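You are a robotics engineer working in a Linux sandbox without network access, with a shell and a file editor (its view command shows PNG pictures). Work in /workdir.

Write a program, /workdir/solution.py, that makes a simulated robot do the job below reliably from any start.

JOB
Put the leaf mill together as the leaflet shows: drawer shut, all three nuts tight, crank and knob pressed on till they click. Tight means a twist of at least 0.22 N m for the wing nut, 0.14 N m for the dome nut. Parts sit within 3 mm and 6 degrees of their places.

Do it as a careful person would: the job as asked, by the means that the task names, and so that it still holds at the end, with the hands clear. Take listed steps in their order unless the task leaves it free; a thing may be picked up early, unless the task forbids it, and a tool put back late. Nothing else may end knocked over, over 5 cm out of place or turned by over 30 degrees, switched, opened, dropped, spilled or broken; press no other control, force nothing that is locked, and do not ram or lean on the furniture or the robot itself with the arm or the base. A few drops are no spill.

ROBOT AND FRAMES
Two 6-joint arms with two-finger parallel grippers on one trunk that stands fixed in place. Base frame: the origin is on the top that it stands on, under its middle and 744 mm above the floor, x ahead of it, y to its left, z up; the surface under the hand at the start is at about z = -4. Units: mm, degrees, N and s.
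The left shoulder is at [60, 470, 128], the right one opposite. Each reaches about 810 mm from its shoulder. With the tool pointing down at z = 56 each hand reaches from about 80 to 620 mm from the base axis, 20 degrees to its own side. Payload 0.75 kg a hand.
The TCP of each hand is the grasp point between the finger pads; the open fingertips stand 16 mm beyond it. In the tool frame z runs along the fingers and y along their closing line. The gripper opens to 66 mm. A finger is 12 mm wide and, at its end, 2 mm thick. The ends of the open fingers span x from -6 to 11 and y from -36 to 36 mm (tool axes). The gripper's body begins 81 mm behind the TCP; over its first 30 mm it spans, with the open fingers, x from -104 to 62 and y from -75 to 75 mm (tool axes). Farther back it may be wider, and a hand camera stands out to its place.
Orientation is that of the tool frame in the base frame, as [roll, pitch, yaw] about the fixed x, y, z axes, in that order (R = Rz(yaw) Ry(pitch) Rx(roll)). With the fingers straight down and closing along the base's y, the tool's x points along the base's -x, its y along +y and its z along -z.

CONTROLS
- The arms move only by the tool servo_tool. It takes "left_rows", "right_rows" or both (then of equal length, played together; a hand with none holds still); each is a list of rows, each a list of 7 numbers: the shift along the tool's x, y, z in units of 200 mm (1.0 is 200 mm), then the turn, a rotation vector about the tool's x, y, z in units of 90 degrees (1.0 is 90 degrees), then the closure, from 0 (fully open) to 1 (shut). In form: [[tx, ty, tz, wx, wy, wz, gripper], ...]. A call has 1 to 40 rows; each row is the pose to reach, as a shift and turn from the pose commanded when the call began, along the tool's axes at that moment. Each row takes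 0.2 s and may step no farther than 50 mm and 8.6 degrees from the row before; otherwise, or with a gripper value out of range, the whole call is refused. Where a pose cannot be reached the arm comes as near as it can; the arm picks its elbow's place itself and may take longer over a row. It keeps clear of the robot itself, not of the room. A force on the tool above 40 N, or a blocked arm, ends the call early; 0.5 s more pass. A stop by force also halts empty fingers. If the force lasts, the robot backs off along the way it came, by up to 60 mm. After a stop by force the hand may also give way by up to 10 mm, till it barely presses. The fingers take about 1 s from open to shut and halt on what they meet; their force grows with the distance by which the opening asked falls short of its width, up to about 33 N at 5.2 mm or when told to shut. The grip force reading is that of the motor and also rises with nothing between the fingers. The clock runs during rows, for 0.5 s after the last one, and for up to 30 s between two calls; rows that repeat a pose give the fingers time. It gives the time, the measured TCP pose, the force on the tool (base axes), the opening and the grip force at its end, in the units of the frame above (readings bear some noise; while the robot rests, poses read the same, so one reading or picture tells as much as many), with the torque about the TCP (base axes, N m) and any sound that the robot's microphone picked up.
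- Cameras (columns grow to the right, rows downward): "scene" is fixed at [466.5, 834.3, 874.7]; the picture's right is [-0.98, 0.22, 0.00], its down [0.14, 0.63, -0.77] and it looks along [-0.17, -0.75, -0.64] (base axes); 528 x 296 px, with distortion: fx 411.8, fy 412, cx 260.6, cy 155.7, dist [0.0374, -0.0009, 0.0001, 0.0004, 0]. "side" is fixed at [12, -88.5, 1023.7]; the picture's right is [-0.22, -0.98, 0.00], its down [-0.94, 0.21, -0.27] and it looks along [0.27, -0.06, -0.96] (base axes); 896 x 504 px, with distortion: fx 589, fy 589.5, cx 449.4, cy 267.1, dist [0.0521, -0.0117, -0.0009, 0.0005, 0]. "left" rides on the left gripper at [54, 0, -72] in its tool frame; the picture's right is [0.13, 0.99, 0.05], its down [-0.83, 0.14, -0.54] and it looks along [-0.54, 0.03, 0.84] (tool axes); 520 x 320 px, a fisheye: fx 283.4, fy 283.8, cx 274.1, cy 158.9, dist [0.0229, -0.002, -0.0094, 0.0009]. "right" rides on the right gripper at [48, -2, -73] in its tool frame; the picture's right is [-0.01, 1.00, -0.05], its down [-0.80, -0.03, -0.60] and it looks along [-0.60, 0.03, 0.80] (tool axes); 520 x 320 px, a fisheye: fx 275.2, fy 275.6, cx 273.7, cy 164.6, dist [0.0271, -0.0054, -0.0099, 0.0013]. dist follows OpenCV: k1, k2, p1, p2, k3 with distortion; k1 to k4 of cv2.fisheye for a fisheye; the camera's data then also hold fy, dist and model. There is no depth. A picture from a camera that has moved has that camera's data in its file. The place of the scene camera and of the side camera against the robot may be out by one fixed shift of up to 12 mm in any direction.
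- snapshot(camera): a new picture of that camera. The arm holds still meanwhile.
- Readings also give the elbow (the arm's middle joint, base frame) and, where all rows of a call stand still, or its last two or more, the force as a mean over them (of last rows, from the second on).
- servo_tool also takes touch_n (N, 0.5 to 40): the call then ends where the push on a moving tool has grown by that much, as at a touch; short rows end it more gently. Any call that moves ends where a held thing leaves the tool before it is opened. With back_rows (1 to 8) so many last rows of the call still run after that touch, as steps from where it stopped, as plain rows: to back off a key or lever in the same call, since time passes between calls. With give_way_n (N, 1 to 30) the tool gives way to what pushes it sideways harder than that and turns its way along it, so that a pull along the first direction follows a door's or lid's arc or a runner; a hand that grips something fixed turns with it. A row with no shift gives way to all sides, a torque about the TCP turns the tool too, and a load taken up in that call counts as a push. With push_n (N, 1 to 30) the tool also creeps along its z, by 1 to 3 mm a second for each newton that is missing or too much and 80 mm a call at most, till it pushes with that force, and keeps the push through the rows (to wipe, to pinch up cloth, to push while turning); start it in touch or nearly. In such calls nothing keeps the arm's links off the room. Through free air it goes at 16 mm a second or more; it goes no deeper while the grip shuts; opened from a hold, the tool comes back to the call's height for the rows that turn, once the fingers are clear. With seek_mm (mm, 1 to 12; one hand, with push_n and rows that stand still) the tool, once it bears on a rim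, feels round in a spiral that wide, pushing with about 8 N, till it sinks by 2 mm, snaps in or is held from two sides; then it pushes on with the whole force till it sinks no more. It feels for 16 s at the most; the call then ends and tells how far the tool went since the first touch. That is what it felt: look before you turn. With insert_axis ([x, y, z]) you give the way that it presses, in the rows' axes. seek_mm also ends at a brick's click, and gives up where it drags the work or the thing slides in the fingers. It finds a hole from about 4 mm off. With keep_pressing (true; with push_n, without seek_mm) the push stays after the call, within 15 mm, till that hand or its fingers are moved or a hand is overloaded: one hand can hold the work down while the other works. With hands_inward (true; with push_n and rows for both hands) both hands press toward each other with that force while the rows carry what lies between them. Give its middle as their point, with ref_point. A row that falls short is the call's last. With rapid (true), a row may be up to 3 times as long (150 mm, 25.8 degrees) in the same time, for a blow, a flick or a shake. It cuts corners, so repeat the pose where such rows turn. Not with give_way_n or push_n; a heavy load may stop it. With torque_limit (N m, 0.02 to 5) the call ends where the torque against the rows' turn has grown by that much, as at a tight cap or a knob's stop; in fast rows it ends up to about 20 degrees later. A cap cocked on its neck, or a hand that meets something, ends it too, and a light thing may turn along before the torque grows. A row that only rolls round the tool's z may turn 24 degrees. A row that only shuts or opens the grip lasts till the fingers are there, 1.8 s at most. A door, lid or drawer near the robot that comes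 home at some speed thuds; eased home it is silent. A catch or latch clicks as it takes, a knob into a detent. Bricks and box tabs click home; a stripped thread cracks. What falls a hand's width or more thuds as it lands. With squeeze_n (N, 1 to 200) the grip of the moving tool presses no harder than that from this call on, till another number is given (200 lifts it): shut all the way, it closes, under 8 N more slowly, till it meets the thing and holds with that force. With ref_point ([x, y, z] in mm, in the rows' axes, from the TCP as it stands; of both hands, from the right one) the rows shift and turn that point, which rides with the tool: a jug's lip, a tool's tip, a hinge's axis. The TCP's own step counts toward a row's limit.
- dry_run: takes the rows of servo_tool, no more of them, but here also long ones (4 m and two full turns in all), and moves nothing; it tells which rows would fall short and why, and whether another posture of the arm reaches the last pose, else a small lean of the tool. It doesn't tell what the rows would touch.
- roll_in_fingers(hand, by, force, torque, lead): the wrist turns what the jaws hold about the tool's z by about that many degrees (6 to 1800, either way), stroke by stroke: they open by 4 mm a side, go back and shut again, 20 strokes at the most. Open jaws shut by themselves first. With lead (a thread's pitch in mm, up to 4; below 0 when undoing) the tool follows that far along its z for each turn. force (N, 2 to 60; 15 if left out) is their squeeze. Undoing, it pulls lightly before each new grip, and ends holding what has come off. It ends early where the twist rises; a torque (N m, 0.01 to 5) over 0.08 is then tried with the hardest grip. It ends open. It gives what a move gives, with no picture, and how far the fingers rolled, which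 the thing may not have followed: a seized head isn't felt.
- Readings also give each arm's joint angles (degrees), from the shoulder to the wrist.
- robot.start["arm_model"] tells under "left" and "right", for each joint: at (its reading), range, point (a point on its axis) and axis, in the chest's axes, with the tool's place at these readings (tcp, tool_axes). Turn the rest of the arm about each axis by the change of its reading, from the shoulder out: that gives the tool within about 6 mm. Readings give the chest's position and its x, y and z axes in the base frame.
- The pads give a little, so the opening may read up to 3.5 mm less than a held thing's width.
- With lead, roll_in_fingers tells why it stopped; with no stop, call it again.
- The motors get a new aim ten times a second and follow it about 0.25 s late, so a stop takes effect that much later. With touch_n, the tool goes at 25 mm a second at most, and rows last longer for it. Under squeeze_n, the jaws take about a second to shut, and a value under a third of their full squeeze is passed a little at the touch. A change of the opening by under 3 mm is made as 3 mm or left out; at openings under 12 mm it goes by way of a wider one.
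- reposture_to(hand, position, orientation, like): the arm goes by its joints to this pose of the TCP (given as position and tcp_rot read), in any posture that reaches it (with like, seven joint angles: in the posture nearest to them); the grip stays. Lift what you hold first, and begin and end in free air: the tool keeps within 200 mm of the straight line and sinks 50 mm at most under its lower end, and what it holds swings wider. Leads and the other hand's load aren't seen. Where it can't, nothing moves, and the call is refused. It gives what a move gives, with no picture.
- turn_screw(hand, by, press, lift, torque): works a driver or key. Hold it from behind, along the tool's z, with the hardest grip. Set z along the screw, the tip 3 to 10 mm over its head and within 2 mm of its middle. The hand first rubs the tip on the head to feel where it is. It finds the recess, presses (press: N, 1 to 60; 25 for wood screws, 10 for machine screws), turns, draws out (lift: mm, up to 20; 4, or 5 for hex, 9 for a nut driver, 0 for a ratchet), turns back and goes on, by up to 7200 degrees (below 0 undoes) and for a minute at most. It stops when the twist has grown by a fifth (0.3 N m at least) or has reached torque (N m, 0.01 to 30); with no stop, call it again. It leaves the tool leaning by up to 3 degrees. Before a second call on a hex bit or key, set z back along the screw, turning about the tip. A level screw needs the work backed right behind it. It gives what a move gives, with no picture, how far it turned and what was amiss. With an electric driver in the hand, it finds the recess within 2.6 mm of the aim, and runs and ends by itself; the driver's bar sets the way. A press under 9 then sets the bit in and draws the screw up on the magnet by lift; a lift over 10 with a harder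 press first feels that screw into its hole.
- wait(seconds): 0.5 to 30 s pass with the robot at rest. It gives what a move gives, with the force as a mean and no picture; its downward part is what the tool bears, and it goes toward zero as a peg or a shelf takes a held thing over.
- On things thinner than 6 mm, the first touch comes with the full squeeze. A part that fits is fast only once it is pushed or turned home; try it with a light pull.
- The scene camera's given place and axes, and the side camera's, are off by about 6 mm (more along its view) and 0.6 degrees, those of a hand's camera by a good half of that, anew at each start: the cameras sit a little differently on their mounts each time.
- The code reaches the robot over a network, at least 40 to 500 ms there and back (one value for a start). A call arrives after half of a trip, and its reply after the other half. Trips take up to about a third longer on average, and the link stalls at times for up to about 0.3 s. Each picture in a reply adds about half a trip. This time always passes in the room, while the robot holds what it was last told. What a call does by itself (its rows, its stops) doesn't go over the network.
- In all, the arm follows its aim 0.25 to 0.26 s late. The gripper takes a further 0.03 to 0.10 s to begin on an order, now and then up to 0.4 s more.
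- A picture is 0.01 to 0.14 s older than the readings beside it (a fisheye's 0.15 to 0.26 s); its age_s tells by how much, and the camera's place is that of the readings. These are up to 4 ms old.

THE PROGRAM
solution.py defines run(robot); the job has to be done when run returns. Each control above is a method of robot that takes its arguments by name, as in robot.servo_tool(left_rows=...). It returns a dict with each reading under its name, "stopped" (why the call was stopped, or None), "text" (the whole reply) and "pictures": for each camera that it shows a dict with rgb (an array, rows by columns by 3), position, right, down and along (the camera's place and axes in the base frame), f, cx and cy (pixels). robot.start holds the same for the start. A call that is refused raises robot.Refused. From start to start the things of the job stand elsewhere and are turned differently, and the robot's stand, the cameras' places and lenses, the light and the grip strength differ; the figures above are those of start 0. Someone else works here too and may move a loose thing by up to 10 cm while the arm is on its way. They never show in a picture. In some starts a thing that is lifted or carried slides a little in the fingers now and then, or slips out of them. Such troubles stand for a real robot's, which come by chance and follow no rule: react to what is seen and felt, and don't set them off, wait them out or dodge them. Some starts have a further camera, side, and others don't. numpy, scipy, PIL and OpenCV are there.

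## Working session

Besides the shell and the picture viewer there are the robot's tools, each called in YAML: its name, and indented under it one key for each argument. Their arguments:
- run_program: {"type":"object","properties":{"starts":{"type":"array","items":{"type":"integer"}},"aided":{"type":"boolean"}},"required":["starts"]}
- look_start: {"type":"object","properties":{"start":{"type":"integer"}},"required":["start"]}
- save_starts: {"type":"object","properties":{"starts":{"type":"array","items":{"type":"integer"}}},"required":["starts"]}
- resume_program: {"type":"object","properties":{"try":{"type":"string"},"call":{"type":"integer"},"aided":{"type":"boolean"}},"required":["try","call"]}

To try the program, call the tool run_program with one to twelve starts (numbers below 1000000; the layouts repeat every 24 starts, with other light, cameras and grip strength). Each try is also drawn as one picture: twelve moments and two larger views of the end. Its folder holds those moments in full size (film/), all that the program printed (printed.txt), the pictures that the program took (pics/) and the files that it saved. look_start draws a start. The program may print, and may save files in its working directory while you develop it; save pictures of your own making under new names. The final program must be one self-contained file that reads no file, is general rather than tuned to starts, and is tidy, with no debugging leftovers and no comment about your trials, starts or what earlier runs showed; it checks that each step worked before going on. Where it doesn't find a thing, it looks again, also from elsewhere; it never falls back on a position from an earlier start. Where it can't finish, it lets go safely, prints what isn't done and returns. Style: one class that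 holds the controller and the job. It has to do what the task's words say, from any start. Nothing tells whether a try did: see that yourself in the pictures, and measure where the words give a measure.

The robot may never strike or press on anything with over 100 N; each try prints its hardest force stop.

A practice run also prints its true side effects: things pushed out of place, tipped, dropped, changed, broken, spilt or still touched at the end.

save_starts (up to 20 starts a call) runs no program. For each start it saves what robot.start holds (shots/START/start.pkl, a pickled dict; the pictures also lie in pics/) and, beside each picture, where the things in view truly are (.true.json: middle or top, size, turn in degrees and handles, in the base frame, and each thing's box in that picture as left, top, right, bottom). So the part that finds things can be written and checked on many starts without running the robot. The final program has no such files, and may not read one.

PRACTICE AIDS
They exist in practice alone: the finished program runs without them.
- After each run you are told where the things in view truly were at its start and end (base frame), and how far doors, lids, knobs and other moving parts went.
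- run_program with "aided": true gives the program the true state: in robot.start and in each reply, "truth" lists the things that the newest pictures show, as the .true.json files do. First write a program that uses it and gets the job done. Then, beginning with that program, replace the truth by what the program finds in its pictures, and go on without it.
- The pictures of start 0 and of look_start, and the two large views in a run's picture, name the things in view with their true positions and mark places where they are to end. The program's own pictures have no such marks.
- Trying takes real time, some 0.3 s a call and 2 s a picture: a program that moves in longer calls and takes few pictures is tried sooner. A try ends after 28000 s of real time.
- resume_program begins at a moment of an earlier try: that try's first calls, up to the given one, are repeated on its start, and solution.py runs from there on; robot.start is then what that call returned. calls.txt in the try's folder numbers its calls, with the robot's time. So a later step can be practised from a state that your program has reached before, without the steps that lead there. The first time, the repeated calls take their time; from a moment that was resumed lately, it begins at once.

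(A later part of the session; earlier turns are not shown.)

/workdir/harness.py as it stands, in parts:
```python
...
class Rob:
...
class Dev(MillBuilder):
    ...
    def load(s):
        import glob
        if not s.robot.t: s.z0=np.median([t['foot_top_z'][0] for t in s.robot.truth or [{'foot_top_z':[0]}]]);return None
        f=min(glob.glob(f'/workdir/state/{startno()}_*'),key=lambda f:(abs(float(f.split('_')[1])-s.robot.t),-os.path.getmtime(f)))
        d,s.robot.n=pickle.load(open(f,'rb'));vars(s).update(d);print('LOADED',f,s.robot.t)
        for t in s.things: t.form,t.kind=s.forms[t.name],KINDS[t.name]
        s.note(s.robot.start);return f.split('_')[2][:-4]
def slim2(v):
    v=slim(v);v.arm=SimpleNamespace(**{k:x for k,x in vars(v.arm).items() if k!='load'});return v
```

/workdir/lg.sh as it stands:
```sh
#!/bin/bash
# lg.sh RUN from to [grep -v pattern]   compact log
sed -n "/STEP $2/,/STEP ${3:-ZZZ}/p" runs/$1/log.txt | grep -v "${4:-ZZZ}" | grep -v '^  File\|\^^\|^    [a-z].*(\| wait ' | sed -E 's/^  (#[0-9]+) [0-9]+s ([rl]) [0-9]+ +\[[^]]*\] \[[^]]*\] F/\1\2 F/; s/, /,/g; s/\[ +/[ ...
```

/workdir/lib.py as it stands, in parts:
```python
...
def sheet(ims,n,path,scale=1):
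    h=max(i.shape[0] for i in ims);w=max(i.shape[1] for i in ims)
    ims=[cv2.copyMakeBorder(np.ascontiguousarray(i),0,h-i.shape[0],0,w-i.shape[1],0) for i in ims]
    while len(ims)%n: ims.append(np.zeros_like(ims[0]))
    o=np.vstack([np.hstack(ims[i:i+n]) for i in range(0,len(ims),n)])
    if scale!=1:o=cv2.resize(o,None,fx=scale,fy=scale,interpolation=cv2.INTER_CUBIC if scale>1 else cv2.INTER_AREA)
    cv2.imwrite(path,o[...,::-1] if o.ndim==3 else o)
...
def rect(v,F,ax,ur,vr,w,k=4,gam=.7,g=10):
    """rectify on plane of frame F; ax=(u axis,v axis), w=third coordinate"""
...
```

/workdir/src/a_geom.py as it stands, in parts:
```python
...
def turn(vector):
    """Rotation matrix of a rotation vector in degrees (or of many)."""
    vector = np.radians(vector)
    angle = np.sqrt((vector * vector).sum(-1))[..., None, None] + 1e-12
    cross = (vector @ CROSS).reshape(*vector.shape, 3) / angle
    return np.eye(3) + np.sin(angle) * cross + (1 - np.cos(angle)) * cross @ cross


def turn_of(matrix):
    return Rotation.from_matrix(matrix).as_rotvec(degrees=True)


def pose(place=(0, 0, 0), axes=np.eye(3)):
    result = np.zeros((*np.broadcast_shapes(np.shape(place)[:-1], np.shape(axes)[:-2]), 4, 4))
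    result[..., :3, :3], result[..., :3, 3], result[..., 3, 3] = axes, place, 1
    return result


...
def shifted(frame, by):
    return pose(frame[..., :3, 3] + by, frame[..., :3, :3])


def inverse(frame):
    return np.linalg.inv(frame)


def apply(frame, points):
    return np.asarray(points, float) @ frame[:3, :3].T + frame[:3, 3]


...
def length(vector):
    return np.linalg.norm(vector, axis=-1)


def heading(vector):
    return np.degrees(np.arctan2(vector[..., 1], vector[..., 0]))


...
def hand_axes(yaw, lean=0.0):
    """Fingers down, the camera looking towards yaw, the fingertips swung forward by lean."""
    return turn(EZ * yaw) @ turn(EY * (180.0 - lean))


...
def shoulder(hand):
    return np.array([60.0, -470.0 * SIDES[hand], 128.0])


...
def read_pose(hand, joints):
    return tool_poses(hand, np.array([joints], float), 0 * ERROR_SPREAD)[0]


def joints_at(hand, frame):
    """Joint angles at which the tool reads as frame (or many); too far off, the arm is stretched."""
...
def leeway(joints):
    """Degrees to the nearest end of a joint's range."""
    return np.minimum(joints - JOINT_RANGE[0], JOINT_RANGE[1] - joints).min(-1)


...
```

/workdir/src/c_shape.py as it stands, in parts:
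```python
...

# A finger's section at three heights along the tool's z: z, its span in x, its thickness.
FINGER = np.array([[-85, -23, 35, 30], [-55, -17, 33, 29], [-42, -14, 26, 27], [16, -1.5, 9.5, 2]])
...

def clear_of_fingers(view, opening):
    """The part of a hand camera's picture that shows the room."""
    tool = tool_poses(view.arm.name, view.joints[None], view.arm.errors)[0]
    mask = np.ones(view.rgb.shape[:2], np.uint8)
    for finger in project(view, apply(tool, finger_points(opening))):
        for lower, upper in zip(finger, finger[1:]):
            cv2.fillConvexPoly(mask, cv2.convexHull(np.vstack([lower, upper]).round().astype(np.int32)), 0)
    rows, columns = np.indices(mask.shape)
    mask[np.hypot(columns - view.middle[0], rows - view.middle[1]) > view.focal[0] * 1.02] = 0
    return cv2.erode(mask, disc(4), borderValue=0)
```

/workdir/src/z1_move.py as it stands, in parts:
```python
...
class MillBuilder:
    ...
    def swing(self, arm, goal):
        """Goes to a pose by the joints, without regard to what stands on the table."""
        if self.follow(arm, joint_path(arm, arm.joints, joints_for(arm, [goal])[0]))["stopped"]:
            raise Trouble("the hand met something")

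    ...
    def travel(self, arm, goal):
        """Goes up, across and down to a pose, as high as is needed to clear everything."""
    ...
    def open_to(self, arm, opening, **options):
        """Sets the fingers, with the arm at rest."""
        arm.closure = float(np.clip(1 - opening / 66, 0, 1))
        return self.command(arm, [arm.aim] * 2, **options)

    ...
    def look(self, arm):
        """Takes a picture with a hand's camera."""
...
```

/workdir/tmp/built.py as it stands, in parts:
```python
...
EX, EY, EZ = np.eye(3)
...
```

```bash
cd /workdir && cat src/b_calib.py src/f_find.py lib.py; ls; ls runs | tail -5; ls state | head -40
```

```text
# ---------------------------------------------------------------- calibration on the table's grain

# Where the hands look from: x, y, z, the camera's heading, the lean and the sideways roll.
LOOKOUTS = {
    "left": [(405, 100, 220, -50, 0, 8), (330, 20, 215, -110, -5, -8), (200, -10, 210, -10, -12, 6),
             (150, 70, 260, -75, -14, -8), (210, 170, 200, -160, -15, 10), (300, 160, 265, -40, -13, -5),
             (400, 160, 200, 45, -20, -10), (440, 240, 230, -105, -17, 8), (290, 210, 200, 30, -10, 12),
             (130, 190, 215, -10, -10, -8), (220, 290, 230, -130, -16, -6), (340, 300, 250, -45, -10, 10),
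             (300, 400, 280, -20, 0, 0)],
    "right": [(480, -480, 230, -20, -18, 5), (480, -360, 260, -85, -10, -8), (360, -500, 215, 80, -20, -6),
              (300, -470, 235, -80, -12, 8), (260, -400, 200, 140, -8, -6), (230, -330, 215, -100, -10, 10),
              (340, -370, 270, 10, -15, 0), (440, -290, 210, 110, -15, 8), (450, -190, 225, 25, -12, -8),
              (310, -250, 200, -40, -16, 10), (170, -270, 230, 140, -12, -10), (150, -180, 200, 40, -14, 8),
              (170, -70, 215, 0, -6, -8), (270, -140, 265, 65, -12, 0), (390, -70, 220, 130, -10, 6),
              (300, -20, 205, -45, -14, -10), (290, -190, 205, 160, -18, 10)]}
PARKED = {"left": pose((300, 400, 280), hand_axes(-20)), "right": pose((290, -370, 230), hand_axes(20))}
CALIBRATION_ROUNDS = ((22, (10, 6, 4, 2, 2, 1)), (6, (2, 1, 0.5)), (3, (0.5, 0.4, 0.3)))


def grain_map(view, grid):
    """The wood grain of the bare table as seen from above, and where it is seen."""
    pixels = project(view, grid)
    colour = sample(cv2.GaussianBlur(np.log(view.rgb.astype(np.float32) + 10), (0, 0), 0.6), pixels)
    offset = grid - view.pose[:3, 3]
    seen = (sample(view.clear, pixels, cv2.INTER_NEAREST) > 0) & (
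        np.hypot(offset[..., 0], offset[..., 1]) < -1.3 * offset[..., 2])
    if seen.any():
        odd = cv2.medianBlur(colour, 5) - np.median(colour[seen][::7], axis=0)
        seen &= (np.abs(odd[..., 1]) < 0.4) & (np.abs(odd[..., 0] - odd[..., 2]) < 0.25) & (
            np.abs(odd[..., 0] - odd[..., 1]) < 0.15)
    mask = cv2.erode(seen.astype(np.float32), disc(2))
    grey = colour @ np.float32([0.3, 0.5, 0.2])
    grain = masked_blur(grey, mask, 1) - masked_blur(grey, mask, 4)
    return mask * grain / np.sqrt(masked_blur(grain * grain, mask, 4) + 1e-5), mask


def grain_matches(views, height, reach):
    """Spots of the table seen in two views: the views' numbers and the rays in each camera."""
    step, half, gap = 1.25, 14, 16
    grid = table_grid((-40, -640), (580, 480), step, height)
    maps = [grain_map(view, grid) for view in views]
    edge = half + reach
    inner = np.pad(np.ones(np.subtract(grid.shape[:2], 2 * edge), bool), edge)
    usable = [((cv2.blur(mask, (2 * half + 1,) * 2) > 0.97) & inner)[::gap, ::gap] for _, mask in maps]
    pairs, rays, random = [], [], np.random.default_rng(0)
    for i, j in zip(*np.triu_indices(len(views), 1)):
        for y, x in random.permutation(np.argwhere(usable[i] & usable[j]) * gap)[:20 if reach > 10 else 50]:
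            fit = cv2.matchTemplate(maps[j][0][y - edge:y + edge + 1, x - edge:x + edge + 1],
                                    maps[i][0][y - half:y + half + 1, x - half:x + half + 1], cv2.TM_CCOEFF_NORMED)
            _, best, _, (u, v) = cv2.minMaxLoc(fit)
            if best < 0.55 or min(u, v) == 0 or max(u, v) == 2 * reach:
                continue
            near = fit[v - 1:v + 2, u - 1:u + 2]
            skew = (near[0, 2] + near[2, 0] - near[0, 0] - near[2, 2]) / 4
            bend = np.array([[2 * best - near[1, 0] - near[1, 2], skew], [skew, 2 * best - near[0, 1] - near[2, 1]]])
            if np.linalg.eigvalsh(bend)[0] < 0.03:
                continue
            slip = np.linalg.solve(bend, [near[1, 2] - near[1, 0], near[2, 1] - near[0, 1]]) / 2 + [u - reach, v - reach]
            spots = grid[y, x], grid[y, x] + [*slip * step, 0]
            pairs.append((i, j))
            rays.append([(spot - views[k].pose[:3, 3]) @ views[k].pose[:3, :3] for k, spot in zip((i, j), spots)])
    return np.array(pairs), unit(np.array(rays))


def camera_poses(arm, joints, errors):
    return tool_poses(arm.name, joints, errors) @ arm.mount @ pose(errors[39:42], turn(errors[36:39]))


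def place_view(view):
    """Sets a view's pose and lens from its arm's calibration."""
    view.pose = camera_poses(view.arm, view.joints[None], view.arm.errors)[0]
    view.focal = view.arm.focal * (1 + view.arm.errors[48] / 100)


def calibrate(arms, views, height, rounds):
    """Fits the arms' errors and the table's height so that all views agree on the grain.

    Returns the height and the median disagreement in mm.
    """
    size = len(ERROR_SPREAD)
    stiffness = np.append(np.tile(ERROR_SPREAD, len(arms)), 1e3) ** -2
    own = [[i for i, view in enumerate(views) if view.arm is arm] for arm in arms]
    joints = np.array([view.joints for view in views])
    for reach, tolerances in rounds:
        pairs, rays = grain_matches(views, height, reach)
        first = np.concatenate([arm.errors for arm in arms] + [[height]])
        values = first.copy()
        outward = np.cross(np.cross(EZ, rays), rays)
        outward = unit(outward) * np.arccos(rays[..., 2:]) / 100

        def gaps(values):
            frames, zoom = np.empty((len(views), 4, 4)), np.empty(len(views))
            for k, arm in enumerate(arms):
                frames[own[k]] = camera_poses(arm, joints[own[k]], values[k * size:(k + 1) * size])
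                zoom[own[k]] = (values - first)[k * size + 48]
            along = np.einsum("mkij,mkj->mki", frames[pairs, :3, :3], rays - outward * zoom[pairs, None])
            origin = frames[pairs, :3, 3]
            depth = (values[-1] - origin[..., 2:]) / along[..., 2:]
            spots = origin + along * depth
            return (spots[:, 0, :2] - spots[:, 1, :2]) * 600 / depth.sum(1)

        for count, tolerance in enumerate(np.repeat(tolerances, 4)):
            gap = gaps(values)
            if count % 12 == 0:
                slope = np.transpose([(gaps(values + d) - gap).ravel() / 1e-3 for d in np.eye(len(values)) * 1e-3])
            weight = np.repeat((1 + (gap ** 2).sum(1) / (2 * tolerance) ** 2) ** -2, 2) / max(1, tolerance) ** 2
            values = values - np.linalg.solve(slope.T * weight @ slope + np.diag(stiffness),
                                              slope.T @ (weight * gap.ravel()) + stiffness * values)
        height = values[-1]
        for k, arm in enumerate(arms):
            arm.errors = values[k * size:(k + 1) * size]
        for view in views:
            place_view(view)
    return height, float(np.median(np.linalg.norm(gaps(values), axis=1)))


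# ---------------------------------------------------------------- searching the table

class Chart:
    """The edges that many views agree on, as seen from above on level planes."""

    STEP = 1.4

    def __init__(self, views, height, low, high):
        self.low, self.height, self.fields, self.layers = np.array(low[:2], float), height, [], {}
        self.size = tuple(cv2.getOptimalDFTSize(int(side / self.STEP)) for side in np.subtract(high[:2], low[:2]))
        for view in views:
            eye = view.pose[:3, 3]
            coarse = table_grid(eye - 480, eye + 480, 16, height)
            seen = coarse[self.weight(view, coarse, project(view, coarse)) > 0]
            if len(seen):
                grid = table_grid(seen.min(0) - 16, seen.max(0) + 16, self.STEP, height)
                pixels = project(view, grid)
                rgb, weight = sample(view.rgb, pixels), 3000 * self.weight(view, grid, pixels)[..., None]
                edges = edge_field(rgb)
                self.fields.append((eye, grid[0, 0, :2], [np.dstack([values * weight, weight]).astype(np.int16) for values in (
                    edges[..., :2] / (edges[..., 2:] + FAINT_EDGE ** 2), tints(rgb, view))]))

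    @staticmethod
    def weight(view, grid, pixels):
        offset = grid - view.pose[:3, 3]
        distance = np.linalg.norm(offset, axis=-1)
        return sample(view.clear, pixels, cv2.INTER_NEAREST) * np.clip(-offset[..., 2] / distance - 0.5, 0, 0.3) * (
            1000 / np.maximum(distance, 150))

    def mean(self, which, height):
        """The views' mean of the edges (0) or the tints (1) at that height."""
        total = np.zeros((*self.size[::-1], 3 + which), np.float32)
        for eye, corner, fields in self.fields:
            zoom = (eye[2] - height) / (eye[2] - self.height)
            shift = (eye[:2] + (corner - eye[:2]) * zoom - self.low) / self.STEP
            total += cv2.warpAffine(fields[which], np.c_[np.eye(2) * zoom, shift], self.size)
        return total[..., :-1] / (total[..., -1:] + 200)

    def layer(self, height):
        """The spectrum of the edges at that height."""
        if height not in self.layers:
            self.layers = dict(list(self.layers.items())[-5:])
            self.layers[height] = fft2(self.mean(0, height) @ np.complex64([1, 1j]))
        return self.layers[height]

    def stencil(self, places, values):
        """The spectrum that gathers a layer's values from these places (x + iy) around each spot."""
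        kernel, at = np.zeros(self.size[::-1], np.complex64), np.round(-places / self.STEP)
        np.add.at(kernel, (at.imag.astype(int) % self.size[1], at.real.astype(int) % self.size[0]), values)
        return fft2(kernel)

    def spots(self, thing, rest, yaws, count):
        """The likeliest poses of a thing that rests like this, turned by one of the yaws."""
        form, up = thing.form, rest[2, :3]
        first, second = form.first @ up > 0.01, form.second @ up > 0.01
        chosen = np.flatnonzero(((first != second) | (first & form.sharp)) & (np.abs(form.along @ up) < 0.8))
        lifted = form.points[chosen] + 0.8 * unit(form.first[chosen] + form.second[chosen])
        chosen = chosen[~is_solid(form, lifted[:, None] + up * RAY_STEPS[:, None]).any(1)]
        points, core = apply(rest, form.points[chosen] * thing.scale), apply(rest, form.core * thing.scale)
        along = form.along[chosen] @ rest[:3, :3].T
        bands = np.round((points[:, 2].max() - points[:, 2]) / 5).astype(int)
        sizes = np.bincount(bands)
        groups = [bands == band for band in np.argsort(-sizes)[:3] if sizes[band] > 0.2 * sizes.max()]
        wrong = fft2(np.minimum(colour_penalty(thing, self.mean(1, np.percentile(core[:, 2], 75))), 0.5).astype(np.float32))
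        best, best_yaw = np.full(self.size[::-1], -1.0), np.zeros(self.size[::-1])
        for yaw in yaws:
            flat = np.array([1, 1j, 0]) * np.exp(1j * np.radians(yaw))
            total = wrong * self.stencil(core @ flat, -1 / len(core))
            for group in groups:
                total += self.layer(round(points[group, 2].mean())) * self.stencil(
                    points[group] @ flat, -np.exp(-2j * np.angle(along[group] @ flat)) / np.sum(groups))
            score = ifft2(total).real
            best_yaw[score > best] = yaw
            best = np.maximum(best, score)
        found = []
        for _ in range(count):
            _, score, _, at = cv2.minMaxLoc(best)
            found.append((score, upright((*(self.low + np.multiply(at, self.STEP)), 0), best_yaw[at[::-1]]) @ rest))
            cv2.circle(best, at, 9, -1, -1)
        return found


def nearest_views(thing, frame, views, count):
    """The views that show a thing best."""
    middle = apply(frame, thing.form.middle * thing.scale)
    showing = [view for view in views if sample(view.clear, project(view, middle[None, None]), cv2.INTER_NEAREST)[0, 0]]
    return sorted(showing, key=lambda view: length(view.pose[:3, 3] - middle))[:count]


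def tints(rgb, view):
    """Colours against the table's in that view: brightness, redness and yellowness, as logarithms."""
    table = np.percentile(view.rgb[::6, ::6][view.clear[::6, ::6] > 0], 65, axis=0)
    return np.log((rgb + 10.0) / (table + 10)) @ [[0.33, 1, 0], [0.34, -1, 1], [0.33, 0, -1]]


def colour_penalty(thing, tint):
    own = thing.kind.tint
    spread = [0.17, 0.06 + 0.15 * abs(own[1]), 0.09 + 0.25 * max(own[2], 0)]
    return 0.15 * np.maximum(0.0, length((tint - own) / spread) - 2)


def tint_of(thing, frame, views):
    points, seen = apply(frame, thing.form.core * thing.scale), [np.zeros(3)]
    for view in views:
        pixels = project(view, points)[:, None]
        seen.append(tints(sample(view.rgb, pixels)[sample(view.clear, pixels, cv2.INTER_NEAREST) > 0], view))
    return np.median(np.vstack(seen), axis=0)
import glob as _g, pickle, json, time, os, sys
_src=''.join(open(_f).read() for _f in sorted(_g.glob('/workdir/src/*.py')))
_fn='/workdir/tmp/built.py'
if not os.path.exists(_fn) or open(_fn).read()!=_src: open(_fn,'w').write(_src)
exec(compile(_src,_fn,'exec'));cv2.setNumThreads(1)
np.set_printoptions(precision=2,suppress=True,linewidth=220)
def rpose(r,h): return pose(r[h+'_position'],Rotation.from_euler('xyz',r[h+'_tcp_rot'],degrees=True).as_matrix())
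def cpose(p): return pose(p['position'],Rotation.from_matrix(np.transpose([p['right'],p['down'],p['along']])).as_matrix())
def old_views(run,arms=None):
    L=[x for x in pickle.load(open(run+'/log.pkl','rb')) if x[0]=='snap']; V=[]; arms=arms or {}
    for h in SIDES:
        l=[x for x in L if x[1]==h]
        if not l: continue
        M=np.mean([inverse(rpose(x[4],h))@cpose(x[3]['pictures'][h]) for x in l],0);M[:3,:3]=Rotation.from_matrix(M[:3,:3]).as_matrix()
        p=l[0][3]['pictures'][h]
        arms.setdefault(h,SimpleNamespace(name=h,mount=M,errors=0*ERROR_SPREAD,focal=np.array([p['f'],p['fy']])))
        g=np.array([x[3]['pictures'][h]['rgb'][...,1] for x in l]); m=cv2.erode((np.percentile(g,70,axis=0)>85).astype(np.uint8),disc(4))
        for x in l:
            p=x[3]['pictures'][h]
            v=SimpleNamespace(arm=arms[h],joints=joints_at(h,rpose(x[4],h)),rgb=p['rgb'],tone=np.log(p['rgb'].astype(np.float32)+10),clear=m,dist=p['dist'],middle=np.array([p['cx'],p['cy']]),opening=x[4][h+'_opening'],truth=x[3].get('truth'),tag=x[2])
            place_view(v);V.append(v)
    return arms,V
def ray(v,uv):
    n=cv2.fisheye.undistortPoints(np.asarray(uv,float).reshape(-1,1,2),np.array([[v.focal[0],0,v.middle[0]],[0,v.focal[1],v.middle[1]],[0,0,1]]),np.array(v.dist,float)).reshape(-1,2)
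    return unit(np.c_[n,np.ones(len(n))]@v.pose[:3,:3].T)
def sheet(ims,n,path,scale=1):
    h=max(i.shape[0] for i in ims);w=max(i.shape[1] for i in ims)
    ims=[cv2.copyMakeBorder(np.ascontiguousarray(i),0,h-i.shape[0],0,w-i.shape[1],0) for i in ims]
    while len(ims)%n: ims.append(np.zeros_like(ims[0]))
    o=np.vstack([np.hstack(ims[i:i+n]) for i in range(0,len(ims),n)])
    if scale!=1:o=cv2.resize(o,None,fx=scale,fy=scale,interpolation=cv2.INTER_CUBIC if scale>1 else cv2.INTER_AREA)
    cv2.imwrite(path,o[...,::-1] if o.ndim==3 else o)
def tri(obs):
    A=np.zeros((3,3));b=np.zeros(3)
    for v,uv in obs:
        d=ray(v,uv)[0];M=np.eye(3)-np.outer(d,d);A+=M;b+=M@v.pose[:3,3]
    return np.linalg.solve(A,b)
def rect(v,F,ax,ur,vr,w,k=4,gam=.7,g=10):
    """rectify on plane of frame F; ax=(u axis,v axis), w=third coordinate"""
    U,W=np.meshgrid(np.arange(ur[0],ur[1],1/k),np.arange(vr[1],vr[0],-1/k));P=np.full(U.shape+(3,),float(w));P[...,ax[0]]=U;P[...,ax[1]]=W
    o=(255*(sample(v.rgb,project(v,apply(F,P)),cv2.INTER_CUBIC)/255.)**gam).astype(np.uint8)
    for a in range(-300,300,g):
        for b in range(-300,300,g):
            x,y=int((a-ur[0])*k),int((vr[1]-b)*k)
            if 0<=x<o.shape[1] and 0<=y<o.shape[0]: cv2.circle(o,(x,y),2 if a%50==0 and b%50==0 else 1,(0,255,255) if a and b else (0,255,0),-1)
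    return o
def cviews(s,runs=('007',)):
    arms,z=pickle.load(open(f'/workdir/tmp/cal{s}.pkl','rb'));V=[]
    for r in runs: V+=old_views(f'/workdir/runs/{r}_start{s}',arms)[1]
    return V,z
def overlay(v,items,k=4,pad=14,others=(),gam=.75,crop=True):
    im=cv2.resize((255*(v.rgb/255.)**gam).astype(np.uint8),None,fx=k,fy=k,interpolation=cv2.INTER_CUBIC);A=[]
    for t,F in items:
        c=seen_edges(t,F,v,others)
        if not len(c): continue
        u=drawn_edges(t,F,v,c)[1];A.append(u)
        for x,y in (u+.5)*k-.5: cv2.circle(im,(int(round(x)),int(round(y))),1 if k>2 else 0,(0,255,255),-1)
    if not crop: return im
    if not A: return im[:20,:20]
    A=np.vstack(A);a=np.maximum(A.min(0)-pad,0).astype(int)*k;b=(A.max(0)+pad).astype(int)*k
    return im[a[1]:b[1],a[0]:b[0]]
def prep(V):
    for v in V: v.edges=edge_field(v.rgb);v.clear=clear_of_fingers(v,v.opening);v.tone=None
    return V
def fitsize(im,w,h):
    s=min(w/im.shape[1],h/im.shape[0]);return cv2.resize(im,None,fx=s,fy=s,interpolation=cv2.INTER_AREA)
__pycache__
ba.py
data
dev.py
fitm.py
harness.py
kin.py
lg.sh
lib.py
pics
plot.py
runs
sheet.py
shots
solution.py
src
start0
state
t_cal.py
t_dims.py
t_fin.py
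t_find.py
t_k.py
t_k2.py
t_k3.py
t_k4.py
t_k5.py
tmp
vote.py
018_start6
019_start6
020_start0
020_start4
020_start6
0_202.4_found.pkl
0_265.9_drawer.pkl
0_324.4_foot bearing.pkl
0_383.0_spindle.pkl
0_453.8_cone burr.pkl
4_207.0_found.pkl
6_189.1_found.pkl
6_252.3_drawer.pkl
6_293.8_foot bearing.pkl
6_348.1_spindle.pkl
6_411.3_cone burr.pkl
```

View /workdir/start0/pics/000_side.png

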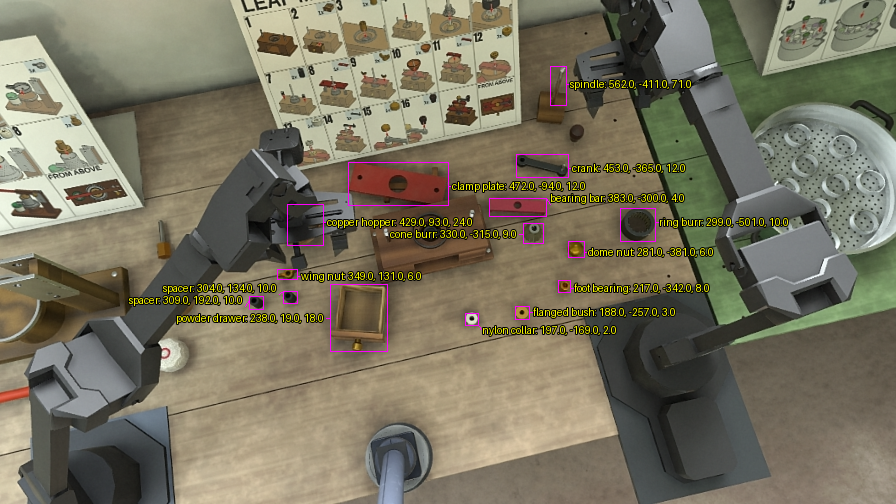

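```bash
cd /workdir && ./lg.sh 020_start0 spindle "cone burr" | tail -8; ./lg.sh 020_start0 "cone burr" "ring burr"; echo ======; ./lg.sh 020_start6 "cone burr" "ring burr" | tail -24
```

```text
#159r F [0.2,-0.5,-0.7] o 15.6 0.1 
#160r F [0.3,0.3,-1.0] o 15.6 0.1   miss [-0.08 0.16 -0.45]
#162r F [2.7,2.9,1.2] o 15.6 0.1   miss [-0.75 0.41 0.74]
#164r F [0.8,0.1,0.7] o 15.6 0.1   miss [0.73 0.4 -0.91]
spindle 0.35 tip [-0.96 -0.48 0.44] moved [-0.96 -0.48 0.4 ]
TRUE spindle [349.0,-130.0,129.0] 58.0 0 [58.0,200.0] mill z [63.13 207.71]
SAVED spindle call 166 383.0
STEP cone burr

STEP cone burr
grasp cone burr right 18.52020883096495
#167r F [0.6,-0.4,0.2] Tz -0.08 o 32.4 0.1 
#168r F [0.5,0.0,1.4] Tz -0.07 o 32.4 0.0   miss [-1.41 1.23 -1.25]
refit cone burr 0.56 [1.3 0.34 0. ]
#170r F [0.4,0.7,1.4] Tz -0.09 o 32.4 0.1   miss [-0.29 0.79 0.22]
#171r F [-0.1,-0.4,1.7] Tz -0.07 o 32.4 0.1   miss [0.65 0.28 0.24]
#172r F [-0.3,0.1,0.5] o 16.6 33.1 
width cone burr 16.6 18.267532663618624
#173r F [0.7,-0.9,-3.6] Tz 0.09 o 16.6 33.4   miss [0.36 -0.69 -0.09]
grip cone burr 0.29 [-0.02 -0.03 -0.04] [-0.05 0.02 0. ]
#175r F [-1.0,-1.1,-2.2] o 16.6 33.4 
#176r F [-0.4,0.9,1.1] o 16.6 33.9   miss [-0.52 -0.57 -2.03]
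grip cone burr 0.38 [-0.27 -0.06 0.08] [-0. -0.41 0. ]
#178r F [-0.5,-0.6,0.7] o 16.6 32.8   miss [-0.24 -0.89 0.04]
#179r F [-2.8,-1.5,-2.3] o 16.6 32.8   miss [-0.64 -0.89 0.14]
#180r F [0.4,0.5,-0.3] o 16.6 32.7   miss [0.26 0.21 -1.16]
#181r F [3.1,1.5,0.9] o 16.6 32.8   off [0.55 -0.15 1.84] [-0.08 0.15 0.15]
#182r F [-1.6,-0.7,0.2] Tz -0.06 o 16.6 32.9   off [-0.08 0.21 -0.63] [0.02 -0.06 0. ]
#183r F [-0.8,-0.7,0.2] Tz -0.07 o 16.6 33.3 ['stopped in row 12 (right hand): the force on the tool passed its limit at 44 N (the readings are from after the stop); the   off [2.62 19.69 111.6 ] [-4.18 -5.53 -0.85]
#184r F [-0.6,-0.6,2.4] o 16.8 33.0 ['stopped in row 3 (right hand): the force on the tool passed its limit at 48 N (the readings are from after the stop); the commanded   pressed 3 [1.46 32.07 110.78]
#185r F [0.2,0.5,2.1] o 16.8 32.7 ['stopped in row 4 (right hand): the force on the tool passed its limit at 59 N (the readings are from after the stop); the commanded po  pressed 6.0 [-1. 41.17 109.54]
#186r F [-0.9,1.1,1.7] o 16.8 33.0 ['stopped in row 4 (right hand): the force on the tool passed its limit at 52 N (the readings are from after the stop); the commanded p  pressed 12 [-4.45 45.17 108.65]
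#187r F [0.7,1.0,-1.2] o 16.8 33.0 
#188r F [-0.6,0.2,-0.5] Tz -0.06 o 25.8 0.0 
#189r F [-3.6,-1.4,-2.4] Tz -0.06 o 25.8 0.0 
#190r F [-2.6,-2.2,-2.1] o 25.8 0.0   miss [-0.12 -3.3 7.71]
#192r F [1.9,3.1,1.6] o 25.8 0.1 
#193r F [3.2,3.6,1.0] o 25.8 0.0   miss [-0.94 0.41 1.25]
#195r F [1.1,0.8,1.4] o 25.8 0.1 
#196r F [0.8,1.8,2.0] o 25.8 0.1   miss [0.93 1.09 1.69]
spindle 0.16 tip [-6.53 13.85 -0.26] moved [-5.57 14.33 -0.7 ]
TRUE spindle [345.0,-107.0,127.0] 50.0 19 [58.0,196.0] mill z [63.13 203.64]
TRUE cone burr [347.0,-120.0,90.0] 7.0 17 [72.0,108.0] mill z [77.38 114.04]
SAVED cone burr call 198 453.8
STEP ring burr
======
#172r F [0.6,1.2,-1.9] Tz 0.08 o 17.5 32.8   miss [0.43 0.73 0.39]
grip cone burr 0.4 [1.09 0.26 0.07] [-0.07 -0.14 0. ]
#174r F [-1.4,-2.4,-2.7] o 17.5 32.7 
#175r F [-0.5,-0.1,0.8] o 17.5 33.1   miss [-1.22 0.39 -1.45]
grip cone burr 0.41 [0.03 0.1 0.01] [-0.14 0.08 0. ]
#177r F [1.6,3.1,0.2] o 17.5 32.9   miss [-0.23 -0.24 -0.79]
#178r F [-0.2,0.4,0.6] o 17.5 32.9   off [0.82 -1.33 -0.04] [-0.02 -0.03 -0.31]
#179r F [1.3,2.0,0.3] o 17.5 32.8   off [0.38 0.44 0.53] [-0.09 0.07 -0.15]
#180r F [0.2,0.0,0.5] o 17.5 33.2 
#181r F [-0.5,0.1,1.0] o 17.5 33.0   off [-0.46 -0.41 1.48] [-0.04 0.12 -0.12]
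#182r F [-0.6,-1.3,6.6] o 17.5 32.9   pressed 3 [-0.22 -0.19 1. ]
#183r F [-1.0,-2.4,10.3] o 17.5 32.9   pressed 6.0 [-0.22 -0.19 1. ]
#184r F [-0.6,-0.7,15.0] Tz -0.05 o 17.5 33.5   pressed 12 [-0.03 -0.34 1.1 ]
#185r F [-1.9,-0.4,4.5] o 17.5 33.6 
#186r F [-0.8,-0.7,-0.5] o 26.6 0.2 
#187r F [-0.4,1.1,-1.0] o 26.6 0.0 
#188r F [0.1,0.1,-2.4] o 26.6 0.1   miss [-0.9 0.82 2.53]
#190r F [1.2,3.2,1.1] o 26.6 0.1   miss [-0.28 0.07 0.91]
#192r F [1.0,0.7,1.2] o 26.6 0.2   miss [0.79 0.59 -1.02]
spindle 0.47 tip [6.33 4.42 0.98] moved [2.51 2.11 -0.17]
TRUE spindle [341.0,-83.0,129.0] -53.0 3 [57.0,201.0] mill z [62.4 207.32]
TRUE cone burr [339.0,-84.0,89.0] -85.0 1 [76.0,102.0] mill z [81.52 107.68]
SAVED cone burr call 194 411.3
STEP ring burr
```

```bash
cd /workdir && ls runs/020_start0 | tr '\n' ' '; python3 -c "
from lib import *
import glob
for f in sorted(glob.glob('runs/020_start[06]/v*hover.pkl')):
    v,T,tr=pickle.load(open(f,'rb'))
    if T[0][0]=='cone burr':
        print(f);
        for t in tr:
            if t['name'] in('cone burr','spindle','foot bearing'): print(t)
        for n,p,s in T:
            if n in('cone burr','spindle','foot bearing'): print(n,p[:3,3],p[:3,2],s, apply(p,EZ*144*s) if n=='spindle' else '')
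"
```

```text
calls.txt film film.png log.txt pics printed.txt solution.py v001_pre.pkl v001_pre.png v002_held.pkl v002_held.png v003_hover.pkl v003_hover.png v004_shut.pkl v004_shut.png v005_pre.pkl v005_pre.png v006_held.pkl v006_held.png v007_hover.pkl v007_hover.png v008_done.pkl v008_done.png v009_pre.pkl v009_pre.png v010_held.pkl v010_held.png v011_hover.pkl v011_hover.png v012_done.pkl v012_done.png v013_done.pkl v013_done.png v014_pre.pkl v014_pre.png v015_held.pkl v015_held.png v016_hover.pkl v016_hover.png v017_done.pkl v017_done.png v018_done.pkl v018_done.png runs/020_start0/v016_hover.pkl
{'name': 'foot bearing', 'centre': [350.0, -130.0, 66.0], 'size': [17.0, 17.0, 23.0], 'yaw': -85.0, 'tilt': 0, 'foot_top_z': [54.0, 77.0]}
{'name': 'spindle', 'centre': [349.0, -130.0, 129.0], 'size': [8.0, 8.0, 142.0], 'yaw': 58.0, 'tilt': 0, 'foot_top_z': [58.0, 200.0]}
{'name': 'cone burr', 'centre': [349.0, -131.0, 221.0], 'size': [34.0, 36.0, 25.0], 'yaw': 34.0, 'tilt': 0, 'foot_top_z': [209.0, 234.0]}
cone burr [ 342.55 -128.76  209.99] [-0. -0.  1.] 0.9821254120225067 
cone burr [ 342.55 -128.76  209.99] [-0. -0.  1.] 0.9821254120225067 
foot bearing [ 343.94 -127.79   48.56] [-0.  0.  1.] 0.9821254120225067 
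spindle [ 343.58 -127.25   58.55] [-0.   -0.01  1.  ] 0.9821254120225067 [ 342.98 -128.27  199.97]
runs/020_start6/v016_hover.pkl
{'name': 'foot bearing', 'centre': [338.0, -85.0, 65.0], 'size': [18.0, 18.0, 23.0], 'yaw': -110.0, 'tilt': 0, 'foot_top_z': [53.0, 77.0]}
{'name': 'spindle', 'centre': [340.0, -84.0, 129.0], 'size': [8.0, 8.0, 144.0], 'yaw': -53.0, 'tilt': 2, 'foot_top_z': [57.0, 201.0]}
{'name': 'cone burr', 'centre': [342.0, -82.0, 222.0], 'size': [34.0, 36.0, 25.0], 'yaw': -84.0, 'tilt': 1, 'foot_top_z': [209.0, 235.0]}
cone burr [344.   -78.5  211.83] [0.01 0.   1.  ] 0.9936467666468562 
cone burr [344.   -78.5  211.83] [0.01 0.   1.  ] 0.9936467666468562 
foot bearing [341.68 -81.15  50.48] [-0.  0.  1.] 0.9936467666468562 
spindle [341.67 -81.02  58.32] [0.03 0.02 1.  ] 0.9936467666468562 [345.5  -78.84 201.34]
```

```bash
cd /workdir && grep -E "#18[1-6] " runs/020_start0/log.txt | cut -c1-520; grep -E "#18[01] " runs/020_start6/log.txt | cut -c1-200; ls runs/020_start0/film; sed -n 1,3p runs/020_start0/calls.txt | cut -c1-200
```

```text
  #181 416s r 8  [350.4, -132.2, 231.5] [-177.7, 32.3, -71.5] F [3.1, 1.5, 0.9] Tz 0.04 o 16.6 32.8 
  #182 418s r 6  [350.8, -131.5, 225.0] [-177.8, 32.5, -71.7] F [-1.6, -0.7, 0.2] Tz -0.06 o 16.6 32.9 
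  #183 421s r 20  [352.0, -116.1, 223.2] [-172.2, 37.6, -69.3] F [-0.8, -0.7, 0.2] Tz -0.07 o 16.6 33.3 ['stopped in row 12 (right hand): the force on the tool passed its limit at 44 N (the readings are from after the stop); the commanded pose is now the measured one']
  #184 423s r 9  [350.2, -105.8, 221.9] [-169.5, 40.4, -68.7] F [-0.6, -0.6, 2.4] Tz -0.04 o 16.8 33.0 ['stopped in row 3 (right hand): the force on the tool passed its limit at 48 N (the readings are from after the stop); the commanded pose is now the measured one']
  #185 424s r 9  [347.5, -97.9, 220.3] [-168.0, 42.1, -68.0] F [0.2, 0.5, 2.1] Tz 0.0 o 16.8 32.7 ['stopped in row 4 (right hand): the force on the tool passed its limit at 59 N (the readings are from after the stop); the commanded pose is now the measured one']
  #186 426s r 9  [343.9, -94.2, 219.3] [-167.1, 42.4, -66.7] F [-0.9, 1.1, 1.7] Tz -0.04 o 16.8 33.0 ['stopped in row 4 (right hand): the force on the tool passed its limit at 52 N (the readings are from after the stop); the commanded pose is now the measured one']
  #180 381s r 20  [341.3, -92.4, 131.1] [-178.1, 31.0, -133.1] F [0.2, 0.0, 0.5] Tz -0.04 o 17.5 33.2 
  #181 383s r 8  [340.6, -92.4, 109.2] [-178.1, 31.0, -133.0] F [-0.5, 0.1, 1.0] Tz 0.0 o 17.5 33.0 
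00_0s.png
01_21s.png
02_52s.png
03_72s.png
04_104s.png
05_129s.png
06_185s.png
07_219s.png
08_275s.png
09_323s.png
10_405s.png
11_454s.png
1 4.2 s servo_tool
2 4.4 s snapshot
3 7.9 s servo_tool
```

```bash
cd /workdir && cp solution.py dev_steps.py && cat > solution.py <<'E'
import sys; sys.path.insert(0,'/workdir')
from harness import *
def run(robot):
    sys.stdout=open('log.txt','w',buffering=1)
    m=Dev(Rob(robot));tag=m.load();a=m.right;l=m.left
    out=[]
    try:
        # keep-out probe
        m.travel(a,PARKED['right']);R=[];rng=np.random.default_rng(0)
        while len(R)<150:
            r=rng.uniform(120,230);an=rng.uniform(-20,100);p=shoulder('right')*[1,1,0]+turn(EZ*an)@EX*r+EZ*rng.uniform(15,40)
            g=pose(p,hand_axes(rng.uniform(-180,180),rng.choice([0,0,20,35,-15])))
            j=joints_at('right',g)
            if leeway(j)<3: continue
            js=np.linspace(a.joints,joints_at('right',shifted(g,EZ*120)),4)[1:]
            P=[read_pose('right',q) for q in js]+[g]
            rows=[np.r_[s[:3,3]/200,turn_of(s[:3,:3])/90,0].tolist() for s in [inverse(a.aim)@q for q in P]]
            try: t=robot.dry_run(right_rows=rows)['text']
            except Exception as e: t='REF '+str(e)
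            R.append((g,t))
        pickle.dump(R,open('dry.pkl','wb'))
        c=np.array([300,-60,230.])
        ax=hand_axes(-66,55);m.travel(l,pose(c+EZ*85-ax@[-60,0,75],ax))
        for yaw,op in ((24,66),(24,16),(69,16),(114,16),(114,66),(-21,16),(-66,16),(-66,66)):
            a.closure=1-op/66;m.swing(a,pose(c,hand_axes(yaw)));m.open_to(a,op)
            out.append((slim2(m.look(l)),a.tool,a.opening))
    except Exception: traceback.print_exc(file=sys.stdout)
    pickle.dump(out,open('grip.pkl','wb'))
E
```

```text
(no output)
```

resume_program:
  try: "020_start6"
  call: 81
  aided: true

```text
start 6: the program ran to its end; ended at 246 s after 179 calls; force stops 0; side effects: none; picture: runs/021_start6/film.png
truly, at the start (base frame, mm): powder drawer middle [218.0, 38.0, 17.0], turned -134.0 degrees; foot bearing middle [271.0, -301.0, 7.0], turned -112.0 degrees; spindle middle [571.0, -329.0, 71.0], turned 43.0 degrees; cone burr middle [191.0, -238.0, 7.0], turned -101.0 degrees; ring burr middle [201.0, -398.0, 8.0], turned -66.0 degrees; spacer middle [292.0, 237.0, 8.0], turned -78.0 degrees; spacer middle [336.0, 258.0, 8.0], turned -96.0 degrees; clamp plate middle [453.0, -82.0, 12.0], turned -79.0 degrees; copper hopper middle [444.0, 153.0, 23.0], turned -71.0 degrees; bearing bar middle [387.0, -287.0, 3.0], turned -85.0 degrees; flanged bush middle [233.0, -146.0, 2.0], turned -63.0 degrees; nylon collar middle [267.0, -244.0, 1.0], turned -65.0 degrees; wing nut middle [180.0, 144.0, 5.0], turned -58.0 degrees; wing nut middle [330.0, 143.0, 5.0], turned -97.0 degrees; crank middle [476.0, -271.0, 10.0], turned -103.0 degrees; dome nut middle [283.0, -414.0, 5.0], turned -98.0 degrees
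truly, at the end (base frame, mm): powder drawer middle [218.0, 38.0, 17.0], turned -134.0 degrees; foot bearing middle [271.0, -301.0, 7.0], turned -112.0 degrees; spindle middle [571.0, -329.0, 71.0], turned 43.0 degrees; cone burr middle [191.0, -238.0, 7.0], turned -101.0 degrees; ring burr middle [201.0, -398.0, 8.0], turned -66.0 degrees; spacer middle [292.0, 237.0, 8.0], turned -78.0 degrees; spacer middle [336.0, 258.0, 8.0], turned -96.0 degrees; clamp plate middle [453.0, -82.0, 12.0], turned -79.0 degrees; copper hopper middle [444.0, 153.0, 23.0], turned -71.0 degrees; bearing bar middle [387.0, -287.0, 3.0], turned -85.0 degrees; flanged bush middle [233.0, -146.0, 2.0], turned -63.0 degrees; nylon collar middle [267.0, -244.0, 1.0], turned -65.0 degrees; wing nut middle [180.0, 144.0, 5.0], turned -58.0 degrees; wing nut middle [330.0, 143.0, 5.0], turned -97.0 degrees; crank middle [476.0, -271.0, 10.0], turned -103.0 degrees; dome nut middle [283.0, -414.0, 5.0], turned -98.0 degrees
```

```bash
cd /workdir && tail -3 runs/021_start6/log.txt | cut -c1-200; python3 -c "
from lib import *
import collections,re
R=pickle.load(open('runs/021_start6/dry.pkl','rb'))
C=collections.Counter(re.sub(r'[-\d.]+','N',t)[:330] for g,t in R)
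for k,n in C.most_common(8): print(n,k)
O=pickle.load(open('runs/021_start6/grip.pkl','rb'));ims=[]
for v,T,o in O:
    F=T@pose(axes=turn(EX*180))
    d=apply(inverse(F),v.pose[:3,3]);ax=(0,2) if abs(d[1])>abs(d[0]) else (1,2)
    print(d,o)
    ims.append(rect(v,F,ax,(-125,125),(-25,190),0,k=1.6))
sheet(ims,4,'tmp/a.png')
"
```

```text
  #108 245s r 3  [300.2, -67.4, 227.2] [-178.5, 1.7, 113.7] F [2.5, 4.4, 1.5] Tz -0.03 o 66.1 0.1 
      miss [-0.47 -0.67 -0.66]
  #109 246s r 2  [300.2, -67.5, 227.2] [-178.5, 1.7, 113.7] F [2.6, 4.7, 1.8] Tz 0.01 o 66.1 0.1 
75 every row is in reach
32 right hand would fall short: row N (row N: the arm would meet the robot's body; short by N mm and N degrees; no clear posture reaches the last pose from here; it does with the tool turned by [N, N, N] degrees about the base axes)
32 right hand would fall short: row N (row N: the arm would meet the robot's body; short by N mm and N degrees; no clear posture reaches the last pose from here)
7 right hand would fall short: row N, N (row N: joint N at its end (N is at the shoulder); short by N mm and N degrees; another posture of the arm reaches the last pose)
3 right hand would fall short: row N, N (row N: joint N at its end (N is at the shoulder); short by N mm and N degrees; no clear posture reaches the last pose from here; it does with the tool turned by [N, N, N] degrees about the base axes)
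1 right hand would fall short: row N, N (row N: joint N at its end (N is at the shoulder); short by N mm and N degrees; no clear posture reaches the last pose from here)
[   0.93 -183.71   81.21] 66.1
[   0.38 -182.4    80.88] 16.0
[-128.57 -130.35   80.42] 16.0
[-183.51   -3.34   80.55] 16.0
[-183.11   -1.72   80.1 ] 66.1
[ 130.49 -129.41   83.43] 15.6
[182.95   3.08  79.19] 15.6
[183.7    2.64  82.02] 66.1
```

View /workdir/tmp/a.png

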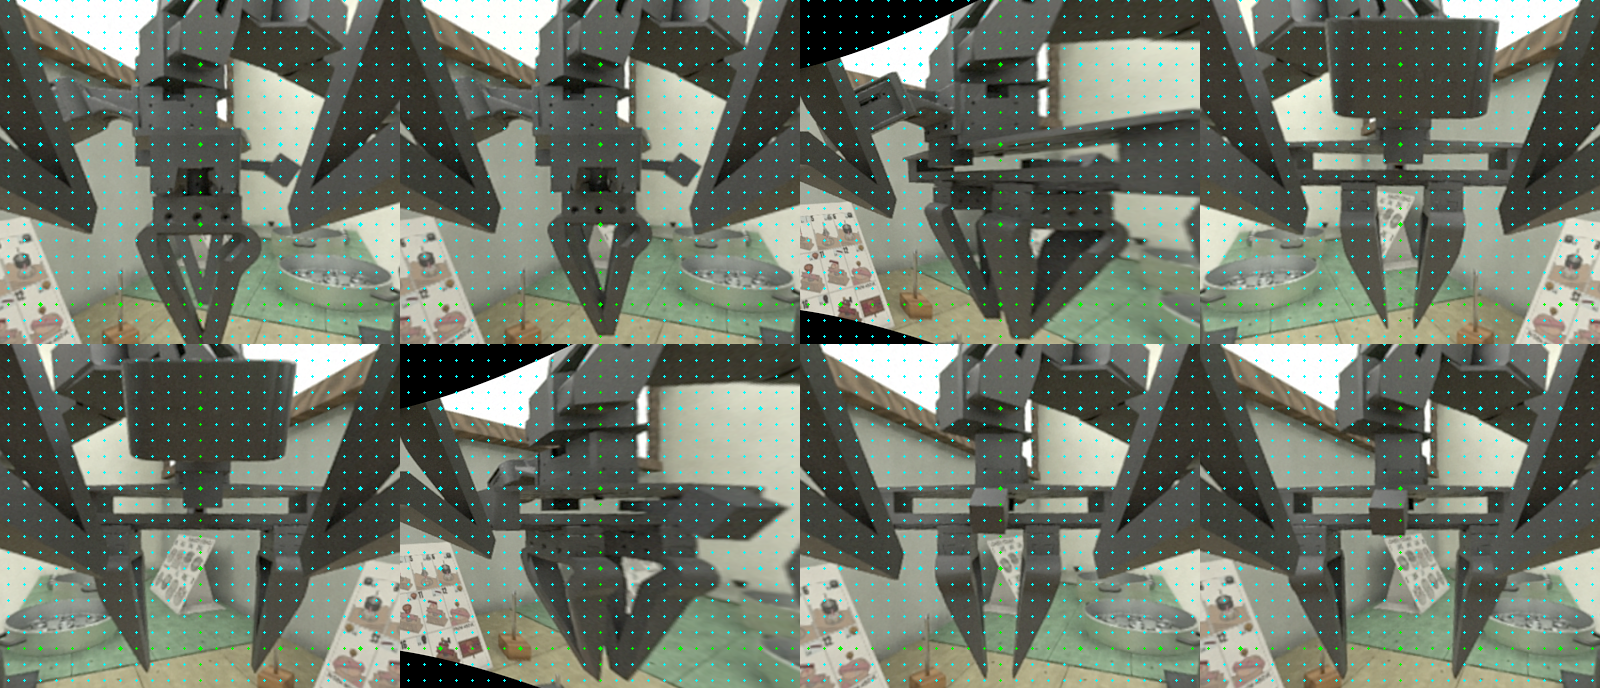

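```bash
cd /workdir && python3 - <<'E'
import re
p='src/c_shape.py';s=open(p).read()
a=s.index("# A finger's section");b=s.index("def clear_of_fingers")
s=s[:a]+'''# A finger's sections along the tool's z: z, where its inner and its outer face begin in x,
# where both end, and its thickness.
FINGER = np.array([[-85, -23, -23, 35, 30], [-55, -17, -23, 33, 29], [-42, -14, -26, 26, 27], [16, -1.5, -1.5, 9.5, 2]])
PAD = np.array([3.5, 0.7, 15.5])  # the middle between the fingertips, in the tool frame


def finger_points(opening):
    """Corners of the two fingers' sections (finger, section, corner, xyz) in the tool frame."""
    heights = np.array([-75, -65, -55, -42, -34, -26, -18, -10, -3, 3, 8, 12, 16.0])
    inner, outer, front, thick = (np.interp(heights, FINGER[:, 0], column) for column in FINGER.T[1:])
    corners = (inner, 0 * thick), (outer, thick), (front, 0 * thick), (front, thick)
    return np.array([[[x, PAD[1] + side * (opening / 2 + y), heights] for x, y in corners]
                     for side in (-1, 1)]).transpose(0, 3, 1, 2)


def hand_points(opening):
    """Points on the fingers, their rail, the camera, the bracket and the wrist, in the tool frame."""
    corners = finger_points(opening)
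    points = list(np.linspace(corners[:, :, :2], corners[:, :, 2:], 5).reshape(-1, 3))
    for xs, y, z in (((-24, 24), 75, -77), ((-24, 24), 75, -100), ((34, 66), 10, -71), ((-104, -34), 24, -104)):
        points += [(x, across, z) for x in np.linspace(*xs, 6 if z > -90 else 4)
                   for across in np.linspace(-y, y, 1 + y // (5 if z > -90 else 12))]
    return np.array(points + [(x, y, z) for x in (-35, 35) for y in (-35, 35) for z in (-150, -200)])


'''+s[b:]
open(p,'w').write(s)
E
python3 -c "
from lib import *
R=[(g,t) for g,t in pickle.load(open('runs/021_start6/dry.pkl','rb')) if 'joint' not in t]
H=hand_points(66);rows=[]
for g,t in R:
    P=apply(g,H)-shoulder('right')*[1,1,0];w=apply(g,-EZ*200)-shoulder('right');p=g[:3,3]-shoulder('right')*[1,1,0]
    import re
    sh=re.findall(r'short by ([\d.]+)',t)
    rows.append([float(sh[0]) if sh else 0,length(P[:,:2]).min(),length(P[:-8,:2]).min(),length(w[:2]),length(p[:2]),heading(p),p[2],np.abs(P[:520,:2]).max(1).min(),*joints_at('right',g)[1:3]])
rows=np.array(rows);ok=rows[:,0]==0
for k in (1,2,3,4,7,8,9): print(k,'ok min',rows[ok,k].min().round(),'bad max',np.sort(rows[~ok,k])[-4:].round())
print(rows[~ok][np.argsort(-rows[~ok,1])[:8]].round())
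print(rows[ok][np.argsort(rows[ok,1])[:6]].round())
"
```

```text
1 ok min 72.0 bad max [102. 103. 105. 106.]
2 ok min 72.0 bad max [102. 103. 105. 106.]
3 ok min 139.0 bad max [219. 222. 228. 233.]
4 ok min 139.0 bad max [174. 175. 178. 181.]
7 ok min 52.0 bad max [92. 92. 97. 98.]
8 ok min -29.0 bad max [-4. -4. -3. -2.]
9 ok min 131.0 bad max [167. 167. 169. 169.]
[[ 63. 106. 106. 233. 142. -16.  40.  82.  -4. 144.]
 [ 35. 105. 105. 228. 156.  66.  27.  80.  -2. 145.]
 [ 41. 103. 103. 222. 157.  -2.  26.  92.  -3. 147.]
 [ 19. 102. 102. 162. 162.  19.  29.  77. -23. 155.]
 [ 19. 101. 101. 163. 163.  70.  26.  77. -22. 155.]
 [ 23. 101. 101. 162. 162.   9.  22.  97. -22. 155.]
 [ 25.  98.  98. 191. 164.  15.  22.  98. -14. 151.]
 [ 21.  96.  96. 175. 175.  44.  35.  68. -21. 152.]]
[[  0.  72.  72. 139. 139.  49.  28.  52. -29. 158.]
 [  0.  77.  77. 156. 207.   9.  37.  77. -25. 155.]
 [  0.  87.  87. 153. 153.  45.  30.  63. -25. 156.]
 [  0.  91.  91. 149. 179.  78.  40.  81. -27. 156.]
 [  0.  93.  93. 177. 177.  31.  16.  88. -17. 153.]
 [  0.  96.  96. 184. 171.  80.  28.  95. -17. 152.]]
```

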